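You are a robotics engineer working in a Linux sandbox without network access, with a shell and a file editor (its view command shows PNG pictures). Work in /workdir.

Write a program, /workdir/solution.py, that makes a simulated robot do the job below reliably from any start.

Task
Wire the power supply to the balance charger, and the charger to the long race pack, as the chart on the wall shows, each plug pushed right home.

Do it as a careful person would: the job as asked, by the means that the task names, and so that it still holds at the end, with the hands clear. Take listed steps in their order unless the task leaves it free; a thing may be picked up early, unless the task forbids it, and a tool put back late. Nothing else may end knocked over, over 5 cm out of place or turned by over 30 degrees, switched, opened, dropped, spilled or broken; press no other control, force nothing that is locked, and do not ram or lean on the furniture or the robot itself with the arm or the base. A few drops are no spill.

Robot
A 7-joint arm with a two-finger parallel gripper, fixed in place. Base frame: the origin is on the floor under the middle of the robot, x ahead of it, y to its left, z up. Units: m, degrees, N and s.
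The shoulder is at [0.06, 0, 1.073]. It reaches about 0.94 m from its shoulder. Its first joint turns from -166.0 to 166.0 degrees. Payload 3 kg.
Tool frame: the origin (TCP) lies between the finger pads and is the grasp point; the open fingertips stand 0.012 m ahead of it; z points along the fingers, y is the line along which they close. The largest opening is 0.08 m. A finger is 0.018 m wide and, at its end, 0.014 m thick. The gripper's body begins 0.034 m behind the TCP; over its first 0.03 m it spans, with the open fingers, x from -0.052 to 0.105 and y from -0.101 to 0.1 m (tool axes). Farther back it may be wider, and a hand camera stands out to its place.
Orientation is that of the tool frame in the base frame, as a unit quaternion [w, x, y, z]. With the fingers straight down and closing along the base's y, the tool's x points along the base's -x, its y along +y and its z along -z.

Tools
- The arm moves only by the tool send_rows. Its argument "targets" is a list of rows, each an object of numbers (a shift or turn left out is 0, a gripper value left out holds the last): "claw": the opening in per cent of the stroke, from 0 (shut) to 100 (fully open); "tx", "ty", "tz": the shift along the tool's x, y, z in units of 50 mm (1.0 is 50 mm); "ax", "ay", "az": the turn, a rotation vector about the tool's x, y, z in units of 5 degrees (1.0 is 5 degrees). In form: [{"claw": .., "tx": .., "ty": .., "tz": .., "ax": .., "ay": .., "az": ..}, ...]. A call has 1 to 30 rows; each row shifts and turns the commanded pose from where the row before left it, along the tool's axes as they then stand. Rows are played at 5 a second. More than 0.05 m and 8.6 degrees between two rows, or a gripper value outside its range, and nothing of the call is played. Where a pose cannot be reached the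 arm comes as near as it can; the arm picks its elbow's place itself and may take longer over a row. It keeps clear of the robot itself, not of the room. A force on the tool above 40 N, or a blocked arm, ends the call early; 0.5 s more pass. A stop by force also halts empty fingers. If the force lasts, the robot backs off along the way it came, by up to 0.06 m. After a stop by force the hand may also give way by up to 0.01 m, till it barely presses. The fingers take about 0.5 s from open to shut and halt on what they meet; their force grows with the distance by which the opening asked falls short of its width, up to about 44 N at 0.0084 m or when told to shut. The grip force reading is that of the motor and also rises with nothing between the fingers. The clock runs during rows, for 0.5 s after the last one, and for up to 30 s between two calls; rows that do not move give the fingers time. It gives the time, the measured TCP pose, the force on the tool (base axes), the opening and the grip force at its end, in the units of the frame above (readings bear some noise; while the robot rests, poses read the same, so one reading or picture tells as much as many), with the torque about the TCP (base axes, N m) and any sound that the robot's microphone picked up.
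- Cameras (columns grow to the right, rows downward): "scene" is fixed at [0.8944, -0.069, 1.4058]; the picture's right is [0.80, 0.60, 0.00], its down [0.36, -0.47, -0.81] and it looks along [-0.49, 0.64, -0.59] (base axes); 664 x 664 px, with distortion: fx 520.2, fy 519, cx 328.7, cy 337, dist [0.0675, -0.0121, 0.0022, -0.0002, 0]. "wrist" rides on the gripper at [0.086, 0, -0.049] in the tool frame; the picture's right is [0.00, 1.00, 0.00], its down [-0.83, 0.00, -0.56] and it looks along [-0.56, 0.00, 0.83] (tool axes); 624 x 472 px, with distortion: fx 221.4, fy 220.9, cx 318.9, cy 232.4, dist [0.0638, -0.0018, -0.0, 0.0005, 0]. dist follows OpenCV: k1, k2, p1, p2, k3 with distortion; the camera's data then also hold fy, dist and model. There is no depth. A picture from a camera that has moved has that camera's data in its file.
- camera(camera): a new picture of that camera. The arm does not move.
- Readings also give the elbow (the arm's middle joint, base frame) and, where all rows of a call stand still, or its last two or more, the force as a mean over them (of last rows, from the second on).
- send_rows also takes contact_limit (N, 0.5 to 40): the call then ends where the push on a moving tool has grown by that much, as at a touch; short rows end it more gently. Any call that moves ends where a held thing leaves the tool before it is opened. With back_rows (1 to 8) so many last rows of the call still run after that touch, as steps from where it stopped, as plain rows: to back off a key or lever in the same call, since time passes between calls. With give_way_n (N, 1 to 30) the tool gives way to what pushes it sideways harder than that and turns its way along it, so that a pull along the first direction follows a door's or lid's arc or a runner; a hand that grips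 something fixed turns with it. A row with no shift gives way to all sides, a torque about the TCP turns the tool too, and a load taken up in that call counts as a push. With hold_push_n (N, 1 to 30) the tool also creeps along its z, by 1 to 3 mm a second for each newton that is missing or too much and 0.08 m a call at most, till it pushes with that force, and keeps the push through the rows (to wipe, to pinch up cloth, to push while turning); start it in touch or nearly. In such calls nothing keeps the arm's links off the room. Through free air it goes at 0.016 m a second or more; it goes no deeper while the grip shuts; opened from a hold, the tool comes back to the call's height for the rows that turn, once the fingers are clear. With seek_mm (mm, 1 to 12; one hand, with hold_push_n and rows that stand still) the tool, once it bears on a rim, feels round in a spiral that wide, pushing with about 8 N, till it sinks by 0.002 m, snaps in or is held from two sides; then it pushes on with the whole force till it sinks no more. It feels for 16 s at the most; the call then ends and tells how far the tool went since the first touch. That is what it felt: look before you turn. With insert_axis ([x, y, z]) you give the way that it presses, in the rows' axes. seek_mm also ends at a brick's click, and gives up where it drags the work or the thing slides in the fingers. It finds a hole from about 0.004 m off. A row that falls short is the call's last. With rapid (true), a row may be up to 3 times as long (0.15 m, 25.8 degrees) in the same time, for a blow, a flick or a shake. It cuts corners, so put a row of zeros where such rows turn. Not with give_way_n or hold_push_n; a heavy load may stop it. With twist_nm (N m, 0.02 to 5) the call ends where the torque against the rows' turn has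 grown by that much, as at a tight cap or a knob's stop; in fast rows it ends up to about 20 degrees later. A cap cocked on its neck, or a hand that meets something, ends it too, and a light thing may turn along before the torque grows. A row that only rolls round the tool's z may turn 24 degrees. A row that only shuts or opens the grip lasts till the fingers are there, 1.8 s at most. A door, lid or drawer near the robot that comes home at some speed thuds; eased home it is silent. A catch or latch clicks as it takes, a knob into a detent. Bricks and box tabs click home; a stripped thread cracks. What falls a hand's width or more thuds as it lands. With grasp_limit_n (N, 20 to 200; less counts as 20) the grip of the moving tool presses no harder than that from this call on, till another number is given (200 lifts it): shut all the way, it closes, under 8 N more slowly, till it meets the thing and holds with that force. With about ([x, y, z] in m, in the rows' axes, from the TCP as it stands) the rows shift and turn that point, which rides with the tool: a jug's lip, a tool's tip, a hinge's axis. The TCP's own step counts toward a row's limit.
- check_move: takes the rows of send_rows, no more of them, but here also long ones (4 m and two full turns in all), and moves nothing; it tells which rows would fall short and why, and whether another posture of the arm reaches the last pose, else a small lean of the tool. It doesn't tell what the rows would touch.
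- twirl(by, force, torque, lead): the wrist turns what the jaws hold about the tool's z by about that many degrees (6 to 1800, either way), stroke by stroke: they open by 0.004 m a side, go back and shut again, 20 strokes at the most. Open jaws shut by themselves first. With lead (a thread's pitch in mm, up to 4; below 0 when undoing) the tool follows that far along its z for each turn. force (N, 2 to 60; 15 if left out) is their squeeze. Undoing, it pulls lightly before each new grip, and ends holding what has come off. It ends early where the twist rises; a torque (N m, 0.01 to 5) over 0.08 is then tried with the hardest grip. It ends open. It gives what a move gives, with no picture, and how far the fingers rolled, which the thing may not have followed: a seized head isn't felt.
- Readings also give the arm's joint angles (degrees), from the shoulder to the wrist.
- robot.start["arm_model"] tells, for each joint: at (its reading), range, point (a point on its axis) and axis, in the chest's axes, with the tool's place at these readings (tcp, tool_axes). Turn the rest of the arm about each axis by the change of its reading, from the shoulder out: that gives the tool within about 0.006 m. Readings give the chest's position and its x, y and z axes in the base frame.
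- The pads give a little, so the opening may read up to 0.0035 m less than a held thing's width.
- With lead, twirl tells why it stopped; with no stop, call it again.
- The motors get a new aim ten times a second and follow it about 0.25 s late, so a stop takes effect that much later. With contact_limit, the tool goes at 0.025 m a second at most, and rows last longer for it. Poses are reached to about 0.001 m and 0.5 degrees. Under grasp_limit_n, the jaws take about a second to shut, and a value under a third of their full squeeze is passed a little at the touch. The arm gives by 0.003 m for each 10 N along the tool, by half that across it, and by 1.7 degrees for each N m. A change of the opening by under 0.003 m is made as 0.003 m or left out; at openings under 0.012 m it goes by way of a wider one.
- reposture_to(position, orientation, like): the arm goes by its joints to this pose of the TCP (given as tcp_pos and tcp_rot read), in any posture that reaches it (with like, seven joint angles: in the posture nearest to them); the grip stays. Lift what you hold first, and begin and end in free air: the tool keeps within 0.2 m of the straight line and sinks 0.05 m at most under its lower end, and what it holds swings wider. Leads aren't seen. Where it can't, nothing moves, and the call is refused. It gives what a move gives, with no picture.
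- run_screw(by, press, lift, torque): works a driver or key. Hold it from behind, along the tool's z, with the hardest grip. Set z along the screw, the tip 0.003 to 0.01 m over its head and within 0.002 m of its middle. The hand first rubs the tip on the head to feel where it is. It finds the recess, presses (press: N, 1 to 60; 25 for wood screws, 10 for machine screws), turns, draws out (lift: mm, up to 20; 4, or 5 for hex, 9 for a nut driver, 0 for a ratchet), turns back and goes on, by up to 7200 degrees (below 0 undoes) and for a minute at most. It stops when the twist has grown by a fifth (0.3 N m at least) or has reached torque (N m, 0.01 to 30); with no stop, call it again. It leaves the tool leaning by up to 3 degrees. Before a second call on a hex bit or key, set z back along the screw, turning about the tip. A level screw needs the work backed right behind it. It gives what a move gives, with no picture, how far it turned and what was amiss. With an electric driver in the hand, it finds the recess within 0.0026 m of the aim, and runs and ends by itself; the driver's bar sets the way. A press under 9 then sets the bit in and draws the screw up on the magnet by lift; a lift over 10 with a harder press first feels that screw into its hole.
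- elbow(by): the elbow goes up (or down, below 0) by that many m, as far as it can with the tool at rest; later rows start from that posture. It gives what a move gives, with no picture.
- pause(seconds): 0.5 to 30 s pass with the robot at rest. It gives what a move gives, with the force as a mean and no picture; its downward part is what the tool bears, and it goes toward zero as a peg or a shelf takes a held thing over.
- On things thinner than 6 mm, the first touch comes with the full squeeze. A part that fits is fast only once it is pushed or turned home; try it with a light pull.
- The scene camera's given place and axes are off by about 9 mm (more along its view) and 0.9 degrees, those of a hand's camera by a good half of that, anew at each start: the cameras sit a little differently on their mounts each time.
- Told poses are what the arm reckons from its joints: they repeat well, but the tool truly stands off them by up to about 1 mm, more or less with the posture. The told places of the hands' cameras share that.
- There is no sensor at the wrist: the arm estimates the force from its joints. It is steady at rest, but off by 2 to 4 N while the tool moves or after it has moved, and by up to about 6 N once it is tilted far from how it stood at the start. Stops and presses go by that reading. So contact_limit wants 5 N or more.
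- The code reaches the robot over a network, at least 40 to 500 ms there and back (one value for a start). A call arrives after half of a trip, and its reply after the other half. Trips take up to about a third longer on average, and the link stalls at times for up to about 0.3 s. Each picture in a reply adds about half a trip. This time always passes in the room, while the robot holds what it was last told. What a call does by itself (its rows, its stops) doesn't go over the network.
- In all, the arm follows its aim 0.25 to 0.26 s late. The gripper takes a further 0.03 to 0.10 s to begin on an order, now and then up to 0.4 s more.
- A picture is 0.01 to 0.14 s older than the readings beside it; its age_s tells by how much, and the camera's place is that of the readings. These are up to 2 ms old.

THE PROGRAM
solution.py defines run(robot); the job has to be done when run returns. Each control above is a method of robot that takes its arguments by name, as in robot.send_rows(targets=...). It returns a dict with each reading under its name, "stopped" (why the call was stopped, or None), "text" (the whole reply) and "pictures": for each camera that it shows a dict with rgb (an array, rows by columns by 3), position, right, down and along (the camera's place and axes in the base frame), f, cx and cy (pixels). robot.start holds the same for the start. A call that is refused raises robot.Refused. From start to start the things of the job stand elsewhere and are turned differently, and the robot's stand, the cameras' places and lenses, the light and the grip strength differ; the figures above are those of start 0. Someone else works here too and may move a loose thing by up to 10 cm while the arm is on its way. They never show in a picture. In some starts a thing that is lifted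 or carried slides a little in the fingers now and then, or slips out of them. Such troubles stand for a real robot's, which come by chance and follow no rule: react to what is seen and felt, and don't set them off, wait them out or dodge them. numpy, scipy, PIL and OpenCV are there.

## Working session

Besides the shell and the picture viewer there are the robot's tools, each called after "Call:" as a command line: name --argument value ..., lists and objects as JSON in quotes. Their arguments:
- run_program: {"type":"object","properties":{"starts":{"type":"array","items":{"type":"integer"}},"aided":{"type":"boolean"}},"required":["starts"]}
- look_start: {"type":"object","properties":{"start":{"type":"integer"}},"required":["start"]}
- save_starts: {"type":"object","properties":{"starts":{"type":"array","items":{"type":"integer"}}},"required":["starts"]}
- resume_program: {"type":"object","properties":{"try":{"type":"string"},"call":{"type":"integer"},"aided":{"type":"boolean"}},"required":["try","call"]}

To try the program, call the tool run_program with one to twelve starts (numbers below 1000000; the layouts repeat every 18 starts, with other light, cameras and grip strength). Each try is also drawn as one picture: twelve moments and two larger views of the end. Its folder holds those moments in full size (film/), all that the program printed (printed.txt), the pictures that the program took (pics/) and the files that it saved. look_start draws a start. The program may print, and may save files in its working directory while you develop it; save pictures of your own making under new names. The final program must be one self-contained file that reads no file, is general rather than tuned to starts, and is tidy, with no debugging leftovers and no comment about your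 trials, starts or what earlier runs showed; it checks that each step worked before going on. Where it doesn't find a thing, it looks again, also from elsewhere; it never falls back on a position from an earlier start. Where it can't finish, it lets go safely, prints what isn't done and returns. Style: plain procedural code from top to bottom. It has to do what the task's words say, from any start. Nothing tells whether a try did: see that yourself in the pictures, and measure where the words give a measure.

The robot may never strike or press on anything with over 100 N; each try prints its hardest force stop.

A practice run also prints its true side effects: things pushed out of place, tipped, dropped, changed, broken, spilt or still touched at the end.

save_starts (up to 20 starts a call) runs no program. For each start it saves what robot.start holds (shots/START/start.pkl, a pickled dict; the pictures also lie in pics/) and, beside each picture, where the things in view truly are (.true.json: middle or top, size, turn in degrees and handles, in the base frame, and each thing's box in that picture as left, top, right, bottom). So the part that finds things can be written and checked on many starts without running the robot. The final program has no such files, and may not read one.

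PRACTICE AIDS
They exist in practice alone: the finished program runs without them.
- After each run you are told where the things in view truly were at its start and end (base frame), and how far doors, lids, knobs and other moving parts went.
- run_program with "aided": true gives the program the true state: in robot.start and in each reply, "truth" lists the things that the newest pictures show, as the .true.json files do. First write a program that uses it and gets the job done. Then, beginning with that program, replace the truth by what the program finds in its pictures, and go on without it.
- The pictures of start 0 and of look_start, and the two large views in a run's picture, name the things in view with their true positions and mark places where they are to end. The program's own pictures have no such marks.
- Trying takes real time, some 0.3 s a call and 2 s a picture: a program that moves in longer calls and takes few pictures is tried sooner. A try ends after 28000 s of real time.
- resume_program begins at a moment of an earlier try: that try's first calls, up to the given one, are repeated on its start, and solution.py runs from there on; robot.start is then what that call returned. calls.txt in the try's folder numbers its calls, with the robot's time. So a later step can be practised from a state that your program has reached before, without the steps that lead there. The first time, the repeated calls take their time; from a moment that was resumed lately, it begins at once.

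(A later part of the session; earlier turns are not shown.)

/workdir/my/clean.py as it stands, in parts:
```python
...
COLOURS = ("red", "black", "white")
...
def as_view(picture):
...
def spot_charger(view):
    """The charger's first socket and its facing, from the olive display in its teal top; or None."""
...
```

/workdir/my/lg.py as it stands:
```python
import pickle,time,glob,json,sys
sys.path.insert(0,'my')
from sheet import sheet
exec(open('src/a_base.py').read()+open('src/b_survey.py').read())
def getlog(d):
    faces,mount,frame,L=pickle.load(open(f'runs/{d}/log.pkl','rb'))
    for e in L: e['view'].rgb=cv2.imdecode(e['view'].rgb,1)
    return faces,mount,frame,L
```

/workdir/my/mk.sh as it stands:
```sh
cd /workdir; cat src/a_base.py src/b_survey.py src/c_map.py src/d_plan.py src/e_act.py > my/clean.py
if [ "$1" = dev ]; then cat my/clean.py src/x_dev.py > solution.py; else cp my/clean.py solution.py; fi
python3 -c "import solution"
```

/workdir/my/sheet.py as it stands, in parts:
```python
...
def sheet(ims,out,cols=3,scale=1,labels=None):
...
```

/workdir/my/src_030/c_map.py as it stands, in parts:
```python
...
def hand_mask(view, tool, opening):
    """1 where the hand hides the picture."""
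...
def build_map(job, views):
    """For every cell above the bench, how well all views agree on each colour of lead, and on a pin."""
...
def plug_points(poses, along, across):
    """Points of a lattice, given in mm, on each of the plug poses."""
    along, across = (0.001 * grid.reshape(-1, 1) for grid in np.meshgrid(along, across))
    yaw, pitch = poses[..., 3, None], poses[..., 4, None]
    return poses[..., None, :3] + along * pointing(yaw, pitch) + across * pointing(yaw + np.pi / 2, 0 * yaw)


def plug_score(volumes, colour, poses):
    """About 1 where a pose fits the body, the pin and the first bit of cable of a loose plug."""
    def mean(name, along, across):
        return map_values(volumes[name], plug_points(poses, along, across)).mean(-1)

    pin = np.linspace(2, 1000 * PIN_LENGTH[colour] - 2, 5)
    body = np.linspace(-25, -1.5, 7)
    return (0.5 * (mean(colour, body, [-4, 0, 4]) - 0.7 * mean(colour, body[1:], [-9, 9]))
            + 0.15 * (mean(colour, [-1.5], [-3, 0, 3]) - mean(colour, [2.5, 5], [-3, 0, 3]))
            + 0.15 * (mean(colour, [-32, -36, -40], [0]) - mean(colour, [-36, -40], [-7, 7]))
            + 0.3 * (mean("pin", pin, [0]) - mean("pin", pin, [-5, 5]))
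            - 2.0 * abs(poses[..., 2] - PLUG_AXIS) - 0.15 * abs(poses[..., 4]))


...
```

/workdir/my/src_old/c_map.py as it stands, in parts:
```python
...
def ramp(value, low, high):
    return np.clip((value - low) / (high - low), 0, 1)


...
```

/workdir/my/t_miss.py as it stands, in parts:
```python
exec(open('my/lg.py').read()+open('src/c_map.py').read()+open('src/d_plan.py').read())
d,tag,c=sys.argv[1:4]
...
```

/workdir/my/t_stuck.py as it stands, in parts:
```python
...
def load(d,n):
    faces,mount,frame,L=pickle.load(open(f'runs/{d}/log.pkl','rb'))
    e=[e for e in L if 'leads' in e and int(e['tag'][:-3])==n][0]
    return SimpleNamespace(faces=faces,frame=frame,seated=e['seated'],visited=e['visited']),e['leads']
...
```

View /workdir/my/z.png

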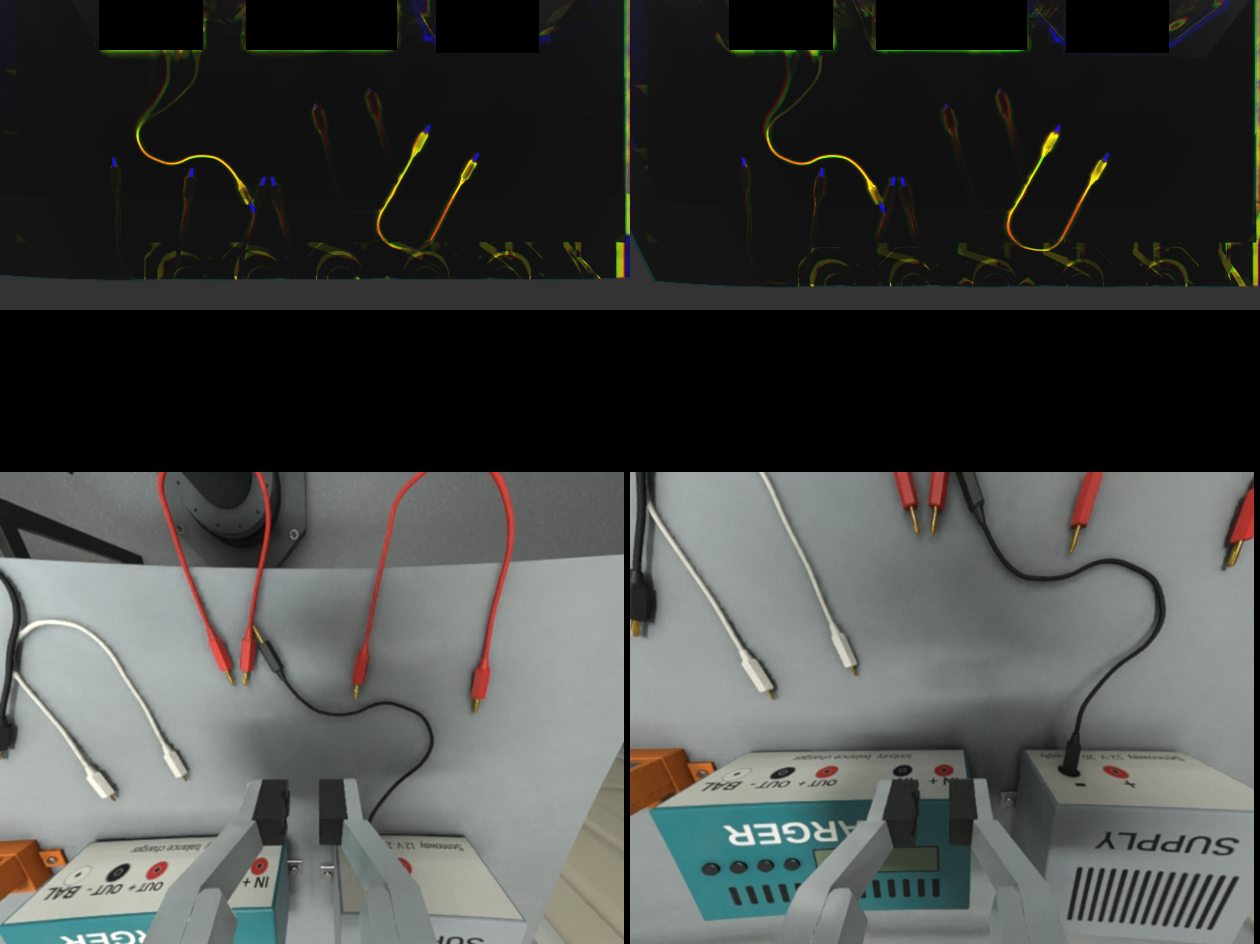

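```bash
cd /workdir && python3 - <<'EOF'
p='src/c_map.py'; s=open(p).read()
old='''    body = np.linspace(-25, -1.5, 7)
'''
new='''    body = np.linspace(-25, -1.5, 7)
    brass = mean("pin", pin, [0]) - mean("pin", pin, [-5, 5])
'''
s=s.replace(old,new)
old='''            + 0.3 * (mean("pin", pin, [0]) - mean("pin", pin, [-5, 5]))
'''
new='''            + 0.3 * brass - 0.2 * ramp(brass, 0.15, 0)
'''
assert old in s; s=s.replace(old,new); open(p,'w').write(s)
EOF
cat > my/t_sc.py <<'EOF'
exec(open('my/lg.py').read()+open('my/src_030/c_map.py').read()); G=dict(globals()); exec(open('my/src_030/c_map.py').read(),G); exec(open('src/c_map.py').read())
out=[]
for d in sorted(glob.glob('runs/02[368]_*/log.pkl')+glob.glob('runs/031_*/log.pkl'))[int(sys.argv[1])::2]:
    faces,mount,frame,LL=pickle.load(open(d,'rb'))
    for tag in ('2map','6map','10map'):
        L=[e for e in LL if e['tag']==tag][:9]
        if len(L)<9: continue
        for e in L: e['view'].rgb=cv2.imdecode(e['view'].rgb,1); e['view'].hidden=hand_mask(e['view'],e['tool'],e['w'])
        job=SimpleNamespace(faces=faces); V=build_map(job,[e['view'] for e in L])
        for c in COLOURS:
            T=np.array([t[1] for e in L for t in e['truth'] if t[0]==c]); T=T[np.unique((T*100).round(),axis=0,return_index=True)[1]]
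            row=[]
            for f in (G['find_plugs'],find_plugs):
                P=f(V,c); M=np.array([plug_points(p,[-6],[0])[0] for p,s in P]).reshape(-1,3); S=np.array([s for p,s in P])
                D=np.linalg.norm(M[:,None]-T,axis=2)
                real=[S[D[:,k]<0.006].max(initial=0) for k in range(len(T)) if T[k,2]<0.03]
                row+=[min(real,default=1),S[D.min(1,initial=1)>0.02].max(initial=0)]
            out.append((d[5:-8],tag,c,*row))
pickle.dump(out,open('my/sc%s.pkl'%sys.argv[1],'wb'))
EOF
(OMP_NUM_THREADS=1 python3 my/t_sc.py 0 &) ; OMP_NUM_THREADS=1 python3 my/t_sc.py 1; sleep 25; python3 - <<'EOF'
import pickle,numpy as np
o=pickle.load(open('/workdir/my/sc0.pkl','rb'))+pickle.load(open('/workdir/my/sc1.pkl','rb'))
for c in ('red','black','white'):
    a=np.array([r[3:] for r in o if r[2]==c]); print(c,len(a),'weakest real old/new',np.sort(a[:,0])[:6].round(2),np.sort(a[:,2])[:6].round(2),'best false old/new',np.sort(a[:,1])[-3:].round(2),np.sort(a[:,3])[-3:].round(2))
print([r for r in o if r[5]<0.45])
EOF
```

```text
red 84 weakest real old/new [0.7  0.7  0.71 0.72 0.72 0.76] [0.7  0.7  0.71 0.72 0.72 0.76] best false old/new [0.39 0.4  0.44] [0.36 0.37 0.39]
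black 84 weakest real old/new [0.   0.49 0.51 0.54 0.56 0.58] [0.49 0.51 0.54 0.54 0.56 0.58] best false old/new [0.53 0.54 0.54] [0.54 0.54 0.54]
white 84 weakest real old/new [0.53 0.54 0.55 0.56 0.56 0.56] [0.4  0.48 0.52 0.53 0.54 0.55] best false old/new [0.44 0.44 0.45] [0.29 0.32 0.37]
[('026_start36', '6map', 'white', np.float64(0.5380887985229492), np.float64(0.2578764202594757), np.float64(0.4019274115562439), np.float64(0.20319781768321993))]
```

```bash
cd /workdir && sh my/mk.sh dev
```

```text
(no output)
```

Call:
run_program --starts '[121,139,157,112,130,119,127,114,117,120]' --aided true

```text
start 121: the program ran to its end; ended at 1500 s after 652 calls; force stops 0; side effects: none; picture: runs/032_start121/film.png
truly, at the start (base frame, m): red charging lead middle [-0.032, 0.522, 0.751]; red lead plug middle [0.026, 0.62, 0.755], turned -52.0 degrees; red lead plug middle [0.077, 0.554, 0.755], turned -52.0 degrees; black charging lead middle [0.135, 0.51, 0.753]; black lead plug middle [0.181, 0.609, 0.755], turned -46.0 degrees; black lead plug middle [0.239, 0.562, 0.755], turned -45.0 degrees; red charging lead middle [0.156, 0.504, 0.753]; red lead plug middle [0.223, 0.6, 0.755], turned -57.0 degrees; red lead plug middle [0.264, 0.526, 0.755], turned -52.0 degrees; white charging lead middle [0.29, 0.352, 0.753]; white lead plug middle [0.302, 0.462, 0.755], turned -29.0 degrees; white lead plug middle [0.376, 0.422, 0.755], turned -29.0 degrees; black charging lead middle [0.299, 0.259, 0.753]; black lead plug middle [0.39, 0.328, 0.755], turned -73.0 degrees; black lead plug middle [0.411, 0.247, 0.755], turned -75.0 degrees
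truly, at the end (base frame, m): red charging lead middle [0.181, 0.575, 0.773]; red lead plug middle [0.197, 0.699, 0.792], turned -45.0 degrees; red lead plug middle [0.305, 0.591, 0.792], turned -45.0 degrees; black charging lead middle [0.211, 0.546, 0.771]; black lead plug middle [0.225, 0.671, 0.792], turned -45.0 degrees; black lead plug middle [0.332, 0.564, 0.792], turned -45.0 degrees; red charging lead middle [0.38, 0.382, 0.776]; red lead plug middle [0.38, 0.516, 0.792], turned -45.0 degrees; red lead plug middle [0.515, 0.381, 0.792], turned -45.0 degrees; white charging lead middle [0.421, 0.336, 0.772]; white lead plug middle [0.432, 0.46, 0.792], turned -45.0 degrees; white lead plug middle [0.545, 0.347, 0.792], turned -45.0 degrees; black charging lead middle [0.435, 0.346, 0.777]; black lead plug middle [0.407, 0.489, 0.792], turned -45.0 degrees; black lead plug middle [0.579, 0.317, 0.792], turned -45.0 degrees
All five leads are plugged in as the chart shows.

start 139: the program ran to its end; ended at 1157 s after 520 calls; force stops 0; side effects: none; picture: runs/032_start139/film.png
truly, at the start (base frame, m): red charging lead middle [-0.032, 0.522, 0.751]; red lead plug middle [0.026, 0.62, 0.755], turned -52.0 degrees; red lead plug middle [0.077, 0.554, 0.755], turned -52.0 degrees; black charging lead middle [0.135, 0.51, 0.753]; black lead plug middle [0.181, 0.609, 0.755], turned -46.0 degrees; black lead plug middle [0.239, 0.562, 0.755], turned -45.0 degrees; red charging lead middle [0.156, 0.504, 0.753]; red lead plug middle [0.223, 0.6, 0.755], turned -57.0 degrees; red lead plug middle [0.264, 0.526, 0.755], turned -52.0 degrees; white charging lead middle [0.29, 0.352, 0.753]; white lead plug middle [0.302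, 0.462, 0.755], turned -29.0 degrees; white lead plug middle [0.376, 0.422, 0.755], turned -29.0 degrees; black charging lead middle [0.299, 0.259, 0.753]; black lead plug middle [0.39, 0.328, 0.755], turned -73.0 degrees; black lead plug middle [0.411, 0.247, 0.755], turned -75.0 degrees
truly, at the end (base frame, m): red charging lead middle [0.181, 0.575, 0.773]; red lead plug middle [0.197, 0.699, 0.792], turned -45.0 degrees; red lead plug middle [0.305, 0.591, 0.792], turned -45.0 degrees; black charging lead middle [0.212, 0.546, 0.772]; black lead plug middle [0.225, 0.671, 0.792], turned -45.0 degrees; black lead plug middle [0.332, 0.564, 0.792], turned -45.0 degrees; red charging lead middle [0.38, 0.383, 0.776]; red lead plug middle [0.38, 0.516, 0.792], turned -45.0 degrees; red lead plug middle [0.515, 0.381, 0.792], turned -45.0 degrees; white charging lead middle [0.421, 0.336, 0.771]; white lead plug middle [0.432, 0.46, 0.792], turned -45.0 degrees; white lead plug middle [0.544, 0.346, 0.792], turned -45.0 degrees; black charging lead middle [0.436, 0.346, 0.776]; black lead plug middle [0.407, 0.489, 0.792], turned -45.0 degrees; black lead plug middle [0.579, 0.317, 0.792], turned -45.0 degrees
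All five leads are plugged in as the chart shows.

start 157: the program ran to its end; ended at 1382 s after 656 calls; force stops 1, the hardest at 40 N; side effects: none; picture: runs/032_start157/film.png
truly, at the start (base frame, m): red charging lead middle [-0.032, 0.522, 0.751]; red lead plug middle [0.026, 0.62, 0.755], turned -52.0 degrees; red lead plug middle [0.077, 0.554, 0.755], turned -52.0 degrees; black charging lead middle [0.135, 0.51, 0.753]; black lead plug middle [0.181, 0.609, 0.755], turned -46.0 degrees; black lead plug middle [0.239, 0.562, 0.755], turned -45.0 degrees; red charging lead middle [0.156, 0.504, 0.753]; red lead plug middle [0.223, 0.6, 0.755], turned -57.0 degrees; red lead plug middle [0.264, 0.526, 0.755], turned -52.0 degrees; white charging lead middle [0.29, 0.352, 0.753]; white lead plug middle [0.302, 0.462, 0.755], turned -29.0 degrees; white lead plug middle [0.376, 0.422, 0.755], turned -29.0 degrees; black charging lead middle [0.299, 0.259, 0.753]; black lead plug middle [0.39, 0.328, 0.755], turned -73.0 degrees; black lead plug middle [0.411, 0.247, 0.755], turned -75.0 degrees
truly, at the end (base frame, m): red charging lead middle [0.181, 0.576, 0.773]; red lead plug middle [0.197, 0.699, 0.792], turned -45.0 degrees; red lead plug middle [0.305, 0.591, 0.792], turned -45.0 degrees; black charging lead middle [0.209, 0.549, 0.772]; black lead plug middle [0.225, 0.671, 0.792], turned -45.0 degrees; black lead plug middle [0.332, 0.564, 0.792], turned -45.0 degrees; red charging lead middle [0.381, 0.382, 0.775]; red lead plug middle [0.38, 0.516, 0.792], turned -45.0 degrees; red lead plug middle [0.515, 0.381, 0.792], turned -45.0 degrees; white charging lead middle [0.421, 0.336, 0.771]; white lead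 plug middle [0.432, 0.46, 0.792], turned -45.0 degrees; white lead plug middle [0.545, 0.347, 0.792], turned -46.0 degrees; black charging lead middle [0.435, 0.346, 0.776]; black lead plug middle [0.407, 0.489, 0.792], turned -45.0 degrees; black lead plug middle [0.579, 0.317, 0.792], turned -45.0 degrees
All five leads are plugged in as the chart shows.

start 112: the program ran to its end; ended at 10 s after 8 calls; force stops 0; side effects: none; picture: runs/032_start112/film.png
truly, at the start (base frame, m): red charging lead middle [0.416, 0.511, 0.753]; red lead plug middle [0.516, 0.566, 0.755], turned -83.0 degrees; red lead plug middle [0.526, 0.482, 0.755], turned -83.0 degrees; black charging lead middle [0.438, 0.408, 0.753]; black lead plug middle [0.55, 0.388, 0.755], turned -122.0 degrees; black lead plug middle [0.506, 0.316, 0.755], turned -122.0 degrees; red charging lead middle [0.388, 0.17, 0.753]; red lead plug middle [0.484, 0.232, 0.755], turned -79.0 degrees; red lead plug middle [0.5, 0.149, 0.755], turned -79.0 degrees; white charging lead middle [0.379, 0.066, 0.753]; white lead plug middle [0.474, 0.112, 0.755], turned -90.0 degrees; white lead plug middle [0.489, 0.028, 0.755], turned -87.0 degrees; black charging lead middle [0.37, 0.044, 0.753]; black lead plug middle [0.483, 0.062, 0.755], turned -102.0 degrees; black lead plug middle [0.463, -0.02, 0.755], turned -103.0 degrees
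truly, at the end (base frame, m): red charging lead middle [0.416, 0.511, 0.753]; red lead plug middle [0.516, 0.566, 0.755], turned -83.0 degrees; red lead plug middle [0.526, 0.482, 0.755], turned -83.0 degrees; black charging lead middle [0.438, 0.408, 0.753]; black lead plug middle [0.55, 0.388, 0.755], turned -122.0 degrees; black lead plug middle [0.506, 0.316, 0.755], turned -122.0 degrees; red charging lead middle [0.388, 0.17, 0.753]; red lead plug middle [0.484, 0.232, 0.755], turned -79.0 degrees; red lead plug middle [0.5, 0.149, 0.755], turned -79.0 degrees; white charging lead middle [0.379, 0.066, 0.753]; white lead plug middle [0.474, 0.112, 0.755], turned -90.0 degrees; white lead plug middle [0.489, 0.028, 0.755], turned -87.0 degrees; black charging lead middle [0.37, 0.044, 0.753]; black lead plug middle [0.483, 0.062, 0.755], turned -102.0 degrees; black lead plug middle [0.463, -0.02, 0.755], turned -103.0 degrees
Not finished: the sockets of the charger were not found. Sockets without a plug: supply +, charger IN +, supply -, charger IN -, charger OUT +, pack +, charger BAL, pack BAL, charger OUT -, pack -.

start 130: the program ran to its end; ended at 1091 s after 523 calls; force stops 2, the hardest at 40 N; side effects: none; picture: runs/032_start130/film.png
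truly, at the start (base frame, m): red charging lead middle [0.416, 0.511, 0.753]; red lead plug middle [0.516, 0.566, 0.755], turned -83.0 degrees; red lead plug middle [0.526, 0.482, 0.755], turned -83.0 degrees; black charging lead middle [0.438, 0.408, 0.753]; black lead plug middle [0.55, 0.388, 0.755], turned -122.0 degrees; black lead plug middle [0.506, 0.316, 0.755], turned -122.0 degrees; red charging lead middle [0.388, 0.17, 0.753]; red lead plug middle [0.484, 0.232, 0.755], turned -79.0 degrees; red lead plug middle [0.5, 0.149, 0.755], turned -79.0 degrees; white charging lead middle [0.379, 0.066, 0.753]; white lead plug middle [0.474, 0.112, 0.755], turned -90.0 degrees; white lead plug middle [0.489, 0.028, 0.755], turned -87.0 degrees; black charging lead middle [0.37, 0.044, 0.753]; black lead plug middle [0.483, 0.062, 0.755], turned -102.0 degrees; black lead plug middle [0.463, -0.02, 0.755], turned -103.0 degrees
truly, at the end (base frame, m): red charging lead middle [0.485, 0.379, 0.773]; red lead plug middle [0.583, 0.455, 0.792], turned -90.0 degrees; red lead plug middle [0.583, 0.302, 0.792], turned -90.0 degrees; black charging lead middle [0.485, 0.339, 0.772]; black lead plug middle [0.583, 0.415, 0.792], turned -90.0 degrees; black lead plug middle [0.583, 0.264, 0.792], turned -90.0 degrees; red charging lead middle [0.49, 0.097, 0.776]; red lead plug middle [0.583, 0.196, 0.792], turned -90.0 degrees; red lead plug middle [0.583, 0.005, 0.792], turned -90.0 degrees; white charging lead middle [0.486, 0.039, 0.772]; white lead plug middle [0.58, 0.12, 0.792], turned -90.0 degrees; white lead plug middle [0.58, -0.04, 0.792], turned -90.0 degrees; black charging lead middle [0.503, 0.037, 0.776]; black lead plug middle [0.583, 0.158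, 0.792], turned -90.0 degrees; black lead plug middle [0.583, -0.085, 0.792], turned -90.0 degrees
All five leads are plugged in as the chart shows.

start 119: the program ran to its end; ended at 1208 s after 497 calls; force stops 1, the hardest at 40 N; side effects: none; picture: runs/032_start119/film.png
truly, at the start (base frame, m): red charging lead middle [0.123, 0.632, 0.753]; red lead plug middle [0.14, 0.745, 0.755], turned -30.0 degrees; red lead plug middle [0.213, 0.702, 0.755], turned -30.0 degrees; black charging lead middle [0.213, 0.552, 0.753]; black lead plug middle [0.246, 0.661, 0.755], turned -39.0 degrees; black lead plug middle [0.312, 0.608, 0.755], turned -39.0 degrees; red charging lead middle [0.286, 0.427, 0.753]; red lead plug middle [0.341, 0.528, 0.755], turned -49.0 degrees; red lead plug middle [0.394, 0.462, 0.755], turned -52.0 degrees; white charging lead middle [0.307, 0.339, 0.754]; white lead plug middle [0.393, 0.4, 0.755], turned -78.0 degrees; white lead plug middle [0.421, 0.325, 0.755], turned -76.0 degrees; black charging lead middle [0.557, 0.217, 0.753]; black lead plug middle [0.614, 0.315, 0.755], turned -52.0 degrees; black lead plug middle [0.666, 0.249, 0.755], turned -52.0 degrees
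truly, at the end (base frame, m): red charging lead middle [0.215, 0.611, 0.773]; red lead plug middle [0.232, 0.734, 0.792], turned -45.0 degrees; red lead plug middle [0.34, 0.626, 0.792], turned -45.0 degrees; black charging lead middle [0.245, 0.582, 0.771]; black lead plug middle [0.261, 0.706, 0.792], turned -44.0 degrees; black lead plug middle [0.367, 0.599, 0.792], turned -45.0 degrees; red charging lead middle [0.416, 0.421, 0.772]; red lead plug middle [0.415, 0.551, 0.792], turned -45.0 degrees; red lead plug middle [0.55, 0.416, 0.792], turned -45.0 degrees; white charging lead middle [0.457, 0.371, 0.77]; white lead plug middle [0.467, 0.495, 0.792], turned -44.0 degrees; white lead plug middle [0.58, 0.382, 0.792], turned -45.0 degrees; black charging lead middle [0.47, 0.38, 0.78]; black lead plug middle [0.442, 0.524, 0.792], turned -45.0 degrees; black lead plug middle [0.614, 0.352, 0.792], turned -45.0 degrees
All five leads are plugged in as the chart shows.

start 127: the program ran to its end; ended at 1275 s after 576 calls; force stops 1, the hardest at 40 N; side effects: none; picture: runs/032_start127/film.png
truly, at the start (base frame, m): red charging lead middle [-0.045, 0.617, 0.753]; red lead plug middle [0.035, 0.697, 0.755], turned -67.0 degrees; red lead plug middle [0.068, 0.62, 0.755], turned -67.0 degrees; black charging lead middle [0.045, 0.514, 0.752]; black lead plug middle [0.134, 0.586, 0.755], turned -73.0 degrees; black lead plug middle [0.159, 0.505, 0.755], turned -73.0 degrees; red charging lead middle [0.177, 0.516, 0.756]; red lead plug middle [0.174, 0.634, 0.755], turned -51.0 degrees; red lead plug middle [0.227, 0.569, 0.755], turned -51.0 degrees; white charging lead middle [0.386, 0.27, 0.753]; white lead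 plug middle [0.39, 0.381, 0.755], turned -24.0 degrees; white lead plug middle [0.466, 0.346, 0.755], turned -24.0 degrees; black charging lead middle [0.483, 0.224, 0.753]; black lead plug middle [0.534, 0.326, 0.755], turned -48.0 degrees; black lead plug middle [0.59, 0.263, 0.755], turned -48.0 degrees
truly, at the end (base frame, m): red charging lead middle [0.145, 0.611, 0.773]; red lead plug middle [0.161, 0.734, 0.792], turned -45.0 degrees; red lead plug middle [0.27, 0.626, 0.792], turned -45.0 degrees; black charging lead middle [0.173, 0.583, 0.771]; black lead plug middle [0.19, 0.706, 0.792], turned -45.0 degrees; black lead plug middle [0.296, 0.599, 0.792], turned -46.0 degrees; red charging lead middle [0.402, 0.443, 0.783]; red lead plug middle [0.345, 0.551, 0.792], turned -45.0 degrees; red lead plug middle [0.48, 0.416, 0.792], turned -45.0 degrees; white charging lead middle [0.387, 0.371, 0.771]; white lead plug middle [0.396, 0.495, 0.792], turned -45.0 degrees; white lead plug middle [0.509, 0.382, 0.792], turned -45.0 degrees; black charging lead middle [0.401, 0.379, 0.78]; black lead plug middle [0.372, 0.524, 0.792], turned -45.0 degrees; black lead plug middle [0.543, 0.353, 0.792], turned -45.0 degrees
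All five leads are plugged in as the chart shows.

start 114: the program ran to its end; ended at 1347 s after 601 calls; force stops 0; side effects: none; picture: runs/032_start114/film.png
truly, at the start (base frame, m): red charging lead middle [0.014, 0.643, 0.753]; red lead plug middle [0.089, 0.729, 0.755], turned -63.0 degrees; red lead plug middle [0.127, 0.655, 0.755], turned -63.0 degrees; black charging lead middle [0.208, 0.563, 0.753]; black lead plug middle [0.253, 0.668, 0.755], turned -45.0 degrees; black lead plug middle [0.313, 0.608, 0.755], turned -45.0 degrees; red charging lead middle [0.236, 0.473, 0.753]; red lead plug middle [0.247, 0.577, 0.755], turned -18.0 degrees; red lead plug middle [0.327, 0.551, 0.755], turned -18.0 degrees; white charging lead middle [0.248, 0.377, 0.752]; white lead plug middle [0.31, 0.469, 0.755], turned -56.0 degrees; white lead plug middle [0.357, 0.399, 0.755], turned -56.0 degrees; black charging lead middle [0.4, 0.274, 0.753]; black lead plug middle [0.45, 0.377, 0.755], turned -47.0 degrees; black lead plug middle [0.507, 0.315, 0.755], turned -47.0 degrees
truly, at the end (base frame, m): red charging lead middle [0.146, 0.682, 0.772]; red lead plug middle [0.161, 0.805, 0.792], turned -45.0 degrees; red lead plug middle [0.27, 0.697, 0.792], turned -45.0 degrees; black charging lead middle [0.174, 0.655, 0.774]; black lead plug middle [0.19, 0.777, 0.792], turned -46.0 degrees; black lead plug middle [0.297, 0.67, 0.792], turned -45.0 degrees; red charging lead middle [0.34, 0.495, 0.776]; red lead plug middle [0.345, 0.622, 0.792], turned -45.0 degrees; red lead plug middle [0.48, 0.487, 0.792], turned -45.0 degrees; white charging lead middle [0.386, 0.442, 0.772]; white lead plug middle [0.396,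 0.566, 0.792], turned -45.0 degrees; white lead plug middle [0.509, 0.453, 0.792], turned -45.0 degrees; black charging lead middle [0.401, 0.452, 0.776]; black lead plug middle [0.372, 0.595, 0.792], turned -45.0 degrees; black lead plug middle [0.543, 0.423, 0.792], turned -45.0 degrees
All five leads are plugged in as the chart shows.

start 117: the program ran to its end; ended at 1237 s after 586 calls; force stops 1, the hardest at 40 N; side effects: none; picture: runs/032_start117/film.png
truly, at the start (base frame, m): red charging lead middle [0.112, 0.545, 0.753]; red lead plug middle [0.142, 0.655, 0.755], turned -37.0 degrees; red lead plug middle [0.209, 0.604, 0.755], turned -37.0 degrees; black charging lead middle [0.241, 0.451, 0.753]; black lead plug middle [0.255, 0.564, 0.755], turned -29.0 degrees; black lead plug middle [0.329, 0.524, 0.755], turned -29.0 degrees; red charging lead middle [0.441, 0.3, 0.753]; red lead plug middle [0.479, 0.406, 0.755], turned -39.0 degrees; red lead plug middle [0.544, 0.353, 0.755], turned -39.0 degrees; white charging lead middle [0.465, 0.29, 0.753]; white lead plug middle [0.515, 0.389, 0.755], turned -49.0 degrees; white lead plug middle [0.57, 0.326, 0.755], turned -49.0 degrees; black charging lead middle [0.402, 0.182, 0.752]; black lead plug middle [0.485, 0.261, 0.755], turned -68.0 degrees; black lead plug middle [0.516, 0.182, 0.755], turned -68.0 degrees
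truly, at the end (base frame, m): red charging lead middle [0.287, 0.54, 0.774]; red lead plug middle [0.303, 0.664, 0.792], turned -45.0 degrees; red lead plug middle [0.411, 0.555, 0.792], turned -45.0 degrees; black charging lead middle [0.314, 0.513, 0.771]; black lead plug middle [0.331, 0.635, 0.792], turned -45.0 degrees; black lead plug middle [0.438, 0.529, 0.792], turned -45.0 degrees; red charging lead middle [0.609, 0.39, 0.764]; red lead plug middle [0.727, 0.356, 0.755], turned -171.0 degrees; red lead plug middle [0.621, 0.345, 0.792], turned -46.0 degrees; black charging lead middle [0.406, 0.147, 0.749]
Not finished: not all leads were found. Sockets without a plug: charger OUT +, charger BAL, pack BAL, charger OUT -, pack -.

start 120: the program ran to its end; ended at 1113 s after 493 calls; force stops 0; side effects: none; picture: runs/032_start120/film.png
truly, at the start (base frame, m): red charging lead middle [-0.008, 0.654, 0.753]; red lead plug middle [0.074, 0.732, 0.755], turned -68.0 degrees; red lead plug middle [0.106, 0.654, 0.755], turned -68.0 degrees; black charging lead middle [0.21, 0.534, 0.753]; black lead plug middle [0.216, 0.647, 0.755], turned -25.0 degrees; black lead plug middle [0.292, 0.612, 0.755], turned -25.0 degrees; red charging lead middle [0.275, 0.414, 0.753]; red lead plug middle [0.312, 0.522, 0.755], turned -41.0 degrees; red lead plug middle [0.376, 0.467, 0.755], turned -41.0 degrees; white charging lead middle [0.413, 0.289, 0.752]; white lead plug middle [0.431, 0.39, 0.755], turned -23.0 degrees; white lead plug middle [0.508, 0.357, 0.755], turned -23.0 degrees; black charging lead middle [0.434, 0.192, 0.752]; black lead plug middle [0.48, 0.296, 0.755], turned -45.0 degrees; black lead plug middle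 [0.539, 0.237, 0.755], turned -45.0 degrees
truly, at the end (base frame, m): red charging lead middle [0.216, 0.611, 0.773]; red lead plug middle [0.232, 0.734, 0.792], turned -46.0 degrees; red lead plug middle [0.34, 0.626, 0.792], turned -45.0 degrees; black charging lead middle [0.244, 0.583, 0.771]; black lead plug middle [0.261, 0.706, 0.792], turned -45.0 degrees; black lead plug middle [0.367, 0.599, 0.792], turned -45.0 degrees; red charging lead middle [0.417, 0.417, 0.774]; red lead plug middle [0.415, 0.551, 0.792], turned -45.0 degrees; red lead plug middle [0.55, 0.416, 0.792], turned -45.0 degrees; white charging lead middle [0.45, 0.38, 0.772]; white lead plug middle [0.467, 0.495, 0.792], turned -45.0 degrees; white lead plug middle [0.58, 0.382, 0.792], turned -45.0 degrees; black charging lead middle [0.47, 0.38, 0.781]; black lead plug middle [0.442, 0.524, 0.792], turned -45.0 degrees; black lead plug middle [0.614, 0.352, 0.792], turned -45.0 degrees
All five leads are plugged in as the chart shows.
```

```bash
cd /workdir; for d in runs/032_*; do echo ${d:14} $(tail -1 $d/dev.txt | cut -c1-300); done; grep -A30 "^MAP 9 " runs/032_start117/dev.txt | cut -c1-190 | head -50; python3 - <<'EOF'
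exec(open('/workdir/my/lg.py').read())
import os
F=sorted(glob.glob('runs/032_start112/pics/*.json')); ims=[]
for f in F:
    p=json.load(open(f)); p['rgb']=cv2.imread(f[:-4]+'png')[...,::-1].copy(); print(os.path.basename(f),spot_charger(as_view(p))); ims.append(cv2.resize(p['rgb'],(500,round(500*len(p['rgb'])/p['rgb'].shape[1]))))
ims=[np.pad(i,((0,500-len(i)),(0,0),(0,0))) for i in ims]
sheet(ims,'my/z.png',3,1,[os.path.basename(f) for f in F])
EOF
```

```text
112 END 0 real14
114 END 10 real2110 db1 R0 R0 dr2 dw3 db1 db1 B1 tb1 dr2 db1 B1 B4 B4 W3 W3 R2 R2
117 END 5 real1981 B1 - B1 R0 R0 dr2 dw3 dw3 dw3 R2 tr2 <thud> dr2 dr2 tr2 <thud> MISSINGr MISSINGr MISSINGr dw3 MISSINGr MISSINGr MISSINGr MISSINGr MISSINGr
119 END 10 real1715 B1 B1 LAY R0x dr0 R0 R0 W3 W3 R2 db4 dr2 R2 B4 B4
120 END 10 real1806 db1 dw3 dr2 B1 B1 R0 R0 db4 W3 W3 R2 R2 B4 B4
121 END 10 real2245 dr2 dr2 B1 dr2 tb1 db1 db1 B1 NOTAKE dr2 dr2 R0 R0 dw3 B4 B4 dw3 W3 W3 R2 R2
127 END 10 real1867 dr2 B1 - - B1 R0 R0 W3 W3 db4 B4 db4 db4 db4 db4 B4 dr2 R2 R2
130 END 10 real1800 B1 B1 dr2 dr0 R0 R0 dw3 UNTWIST dw3 B4 B4 W3 W3 R2 dr2 UNTWIST R2
139 END 10 real1896 dr2 dr2 B1 db1 dr2 B1 R0 R0 dw3 B4 B4 W3 W3 R2 R2
157 END 10 real2197 dr2 dr2 B1 db1 tb1 tb1 dr2 B1 R0 R0 dw3 dr2 db4 UNTWIST B4 B4 dw3 W3 W3 R2 R2
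MAP 9 t648 real55 r0:8 r2:6 b1:12<0 b4:15<3<2 w3:8<2<4 min0.60 
  order r2 b4 w3 ready False ['-154,-209,6,17,0 room7 leaves19 skew0', '-189,-114,6,13,0 room24 leaves17 skew0']
  take True dz0.4 t681 p-172,-214,15 tilt7.7 w11.0 F-1,-1,1 j45,8 
  inhand 0.0 8.0 w11.0 true pitch0 d13,-1,-8
    press True t699 p-19,-298,52 tilt6.7 w10.8 F-6,-1,0 j33,31 row 3: it sank and bears again, or
  R2 ('pack', '+')
MAP 10 t721 real71 r0:8 r2:7 b1:11<0 b4:14<3<2 w3:9<2<4 min0.60 
  order r2 b4 w3 ready False ['-188,-105,6,82,0 room10 leaves50 skew0']
  take True dz0.5 t757 p-189,-119,14 tilt1.1 w11.0 F-2,-0,4 j41,16 
  tr2 n21 at -190,-119,14,82 to -220,-67,14,14 room12.4 gain0.5
     ['heard: thud'] t767 p-220,-67,115 tilt7.7 w18.5 F-1,-0,-1 j17,14 
MAP 11 t784 real51 r0:8 r2:7 b1:11<0 b4:14<3 w3:8<2<4 min0.60 
  order r2 b4 w3 ready False ['-120,-76,6,16,0 room21 leaves50 skew0']
  take True dz0.5 t815 p-133,-79,14 tilt7.8 w11.0 F-1,1,1 j52,14 
  dr2 n21 at -134,-80,14,16 to -224,-80,14,16 room22.8 gain0.9
MAP 12 t843 real32 r0:8 r2:7 b1:11<0 b4:13<3<2 w3:8<2<4 min0.60 
  order r2 b4 w3 ready False ['-165,-96,6,20,0 room17 leaves50 skew0']
  take True dz0.5 t875 p-178,-100,14 tilt7.4 w11.0 F-3,1,5 j60,11 
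  dr2 n21 at -178,-101,14,20 to -221,-76,14,20 room16.5 gain0.6
MAP 13 t902 real33 r0:8 r2:7 b1:11<0 b4:14<3<2 w3:8<2<4 min0.60 
  order r2 b4 w3 ready False ['-187,-85,6,33,0 room25 leaves50 skew0']
  take True dz0.4 t929 p-199,-92,14 tilt6.7 w11.0 F-0,0,2 j64,11 
  tr2 n21 at -199,-93,14,33 to -221,-80,14,5 room28.8 gain0.5
     ['heard: thud'] t937 p-220,-80,114 tilt7.8 w18.0 F-1,1,-0 j22,15 
  MISSINGr
  MISSINGr
  MISSINGr
MAP 14 t1048 real212 r0:9 r2:36 b1:11<0 b4:15<3 w3:8<4 min0.34 
  order r2 b4 w3 ready False []
  take True dz0.8 t1082 p-155,-148,14 tilt4.9 w11.0 F-1,1,1 j59,20 
  dw3 n1 at -156,-148,14,51 to -181,-192,14,51 room30.5 gain0.5
000_scene.json (array([0.6233013 , 0.28988888, 0.792     ]), np.float64(0.02553230203345752))
000_wrist.json (array([0.59113179, 0.30122231, 0.792     ]), np.float64(-0.003888104111558104))
002_wrist.json None
005_wrist.json None
007_wrist.json None
009_wrist.json (array([0.59496351, 0.30381011, 0.792     ]), np.float64(-0.023772114670896485))
```

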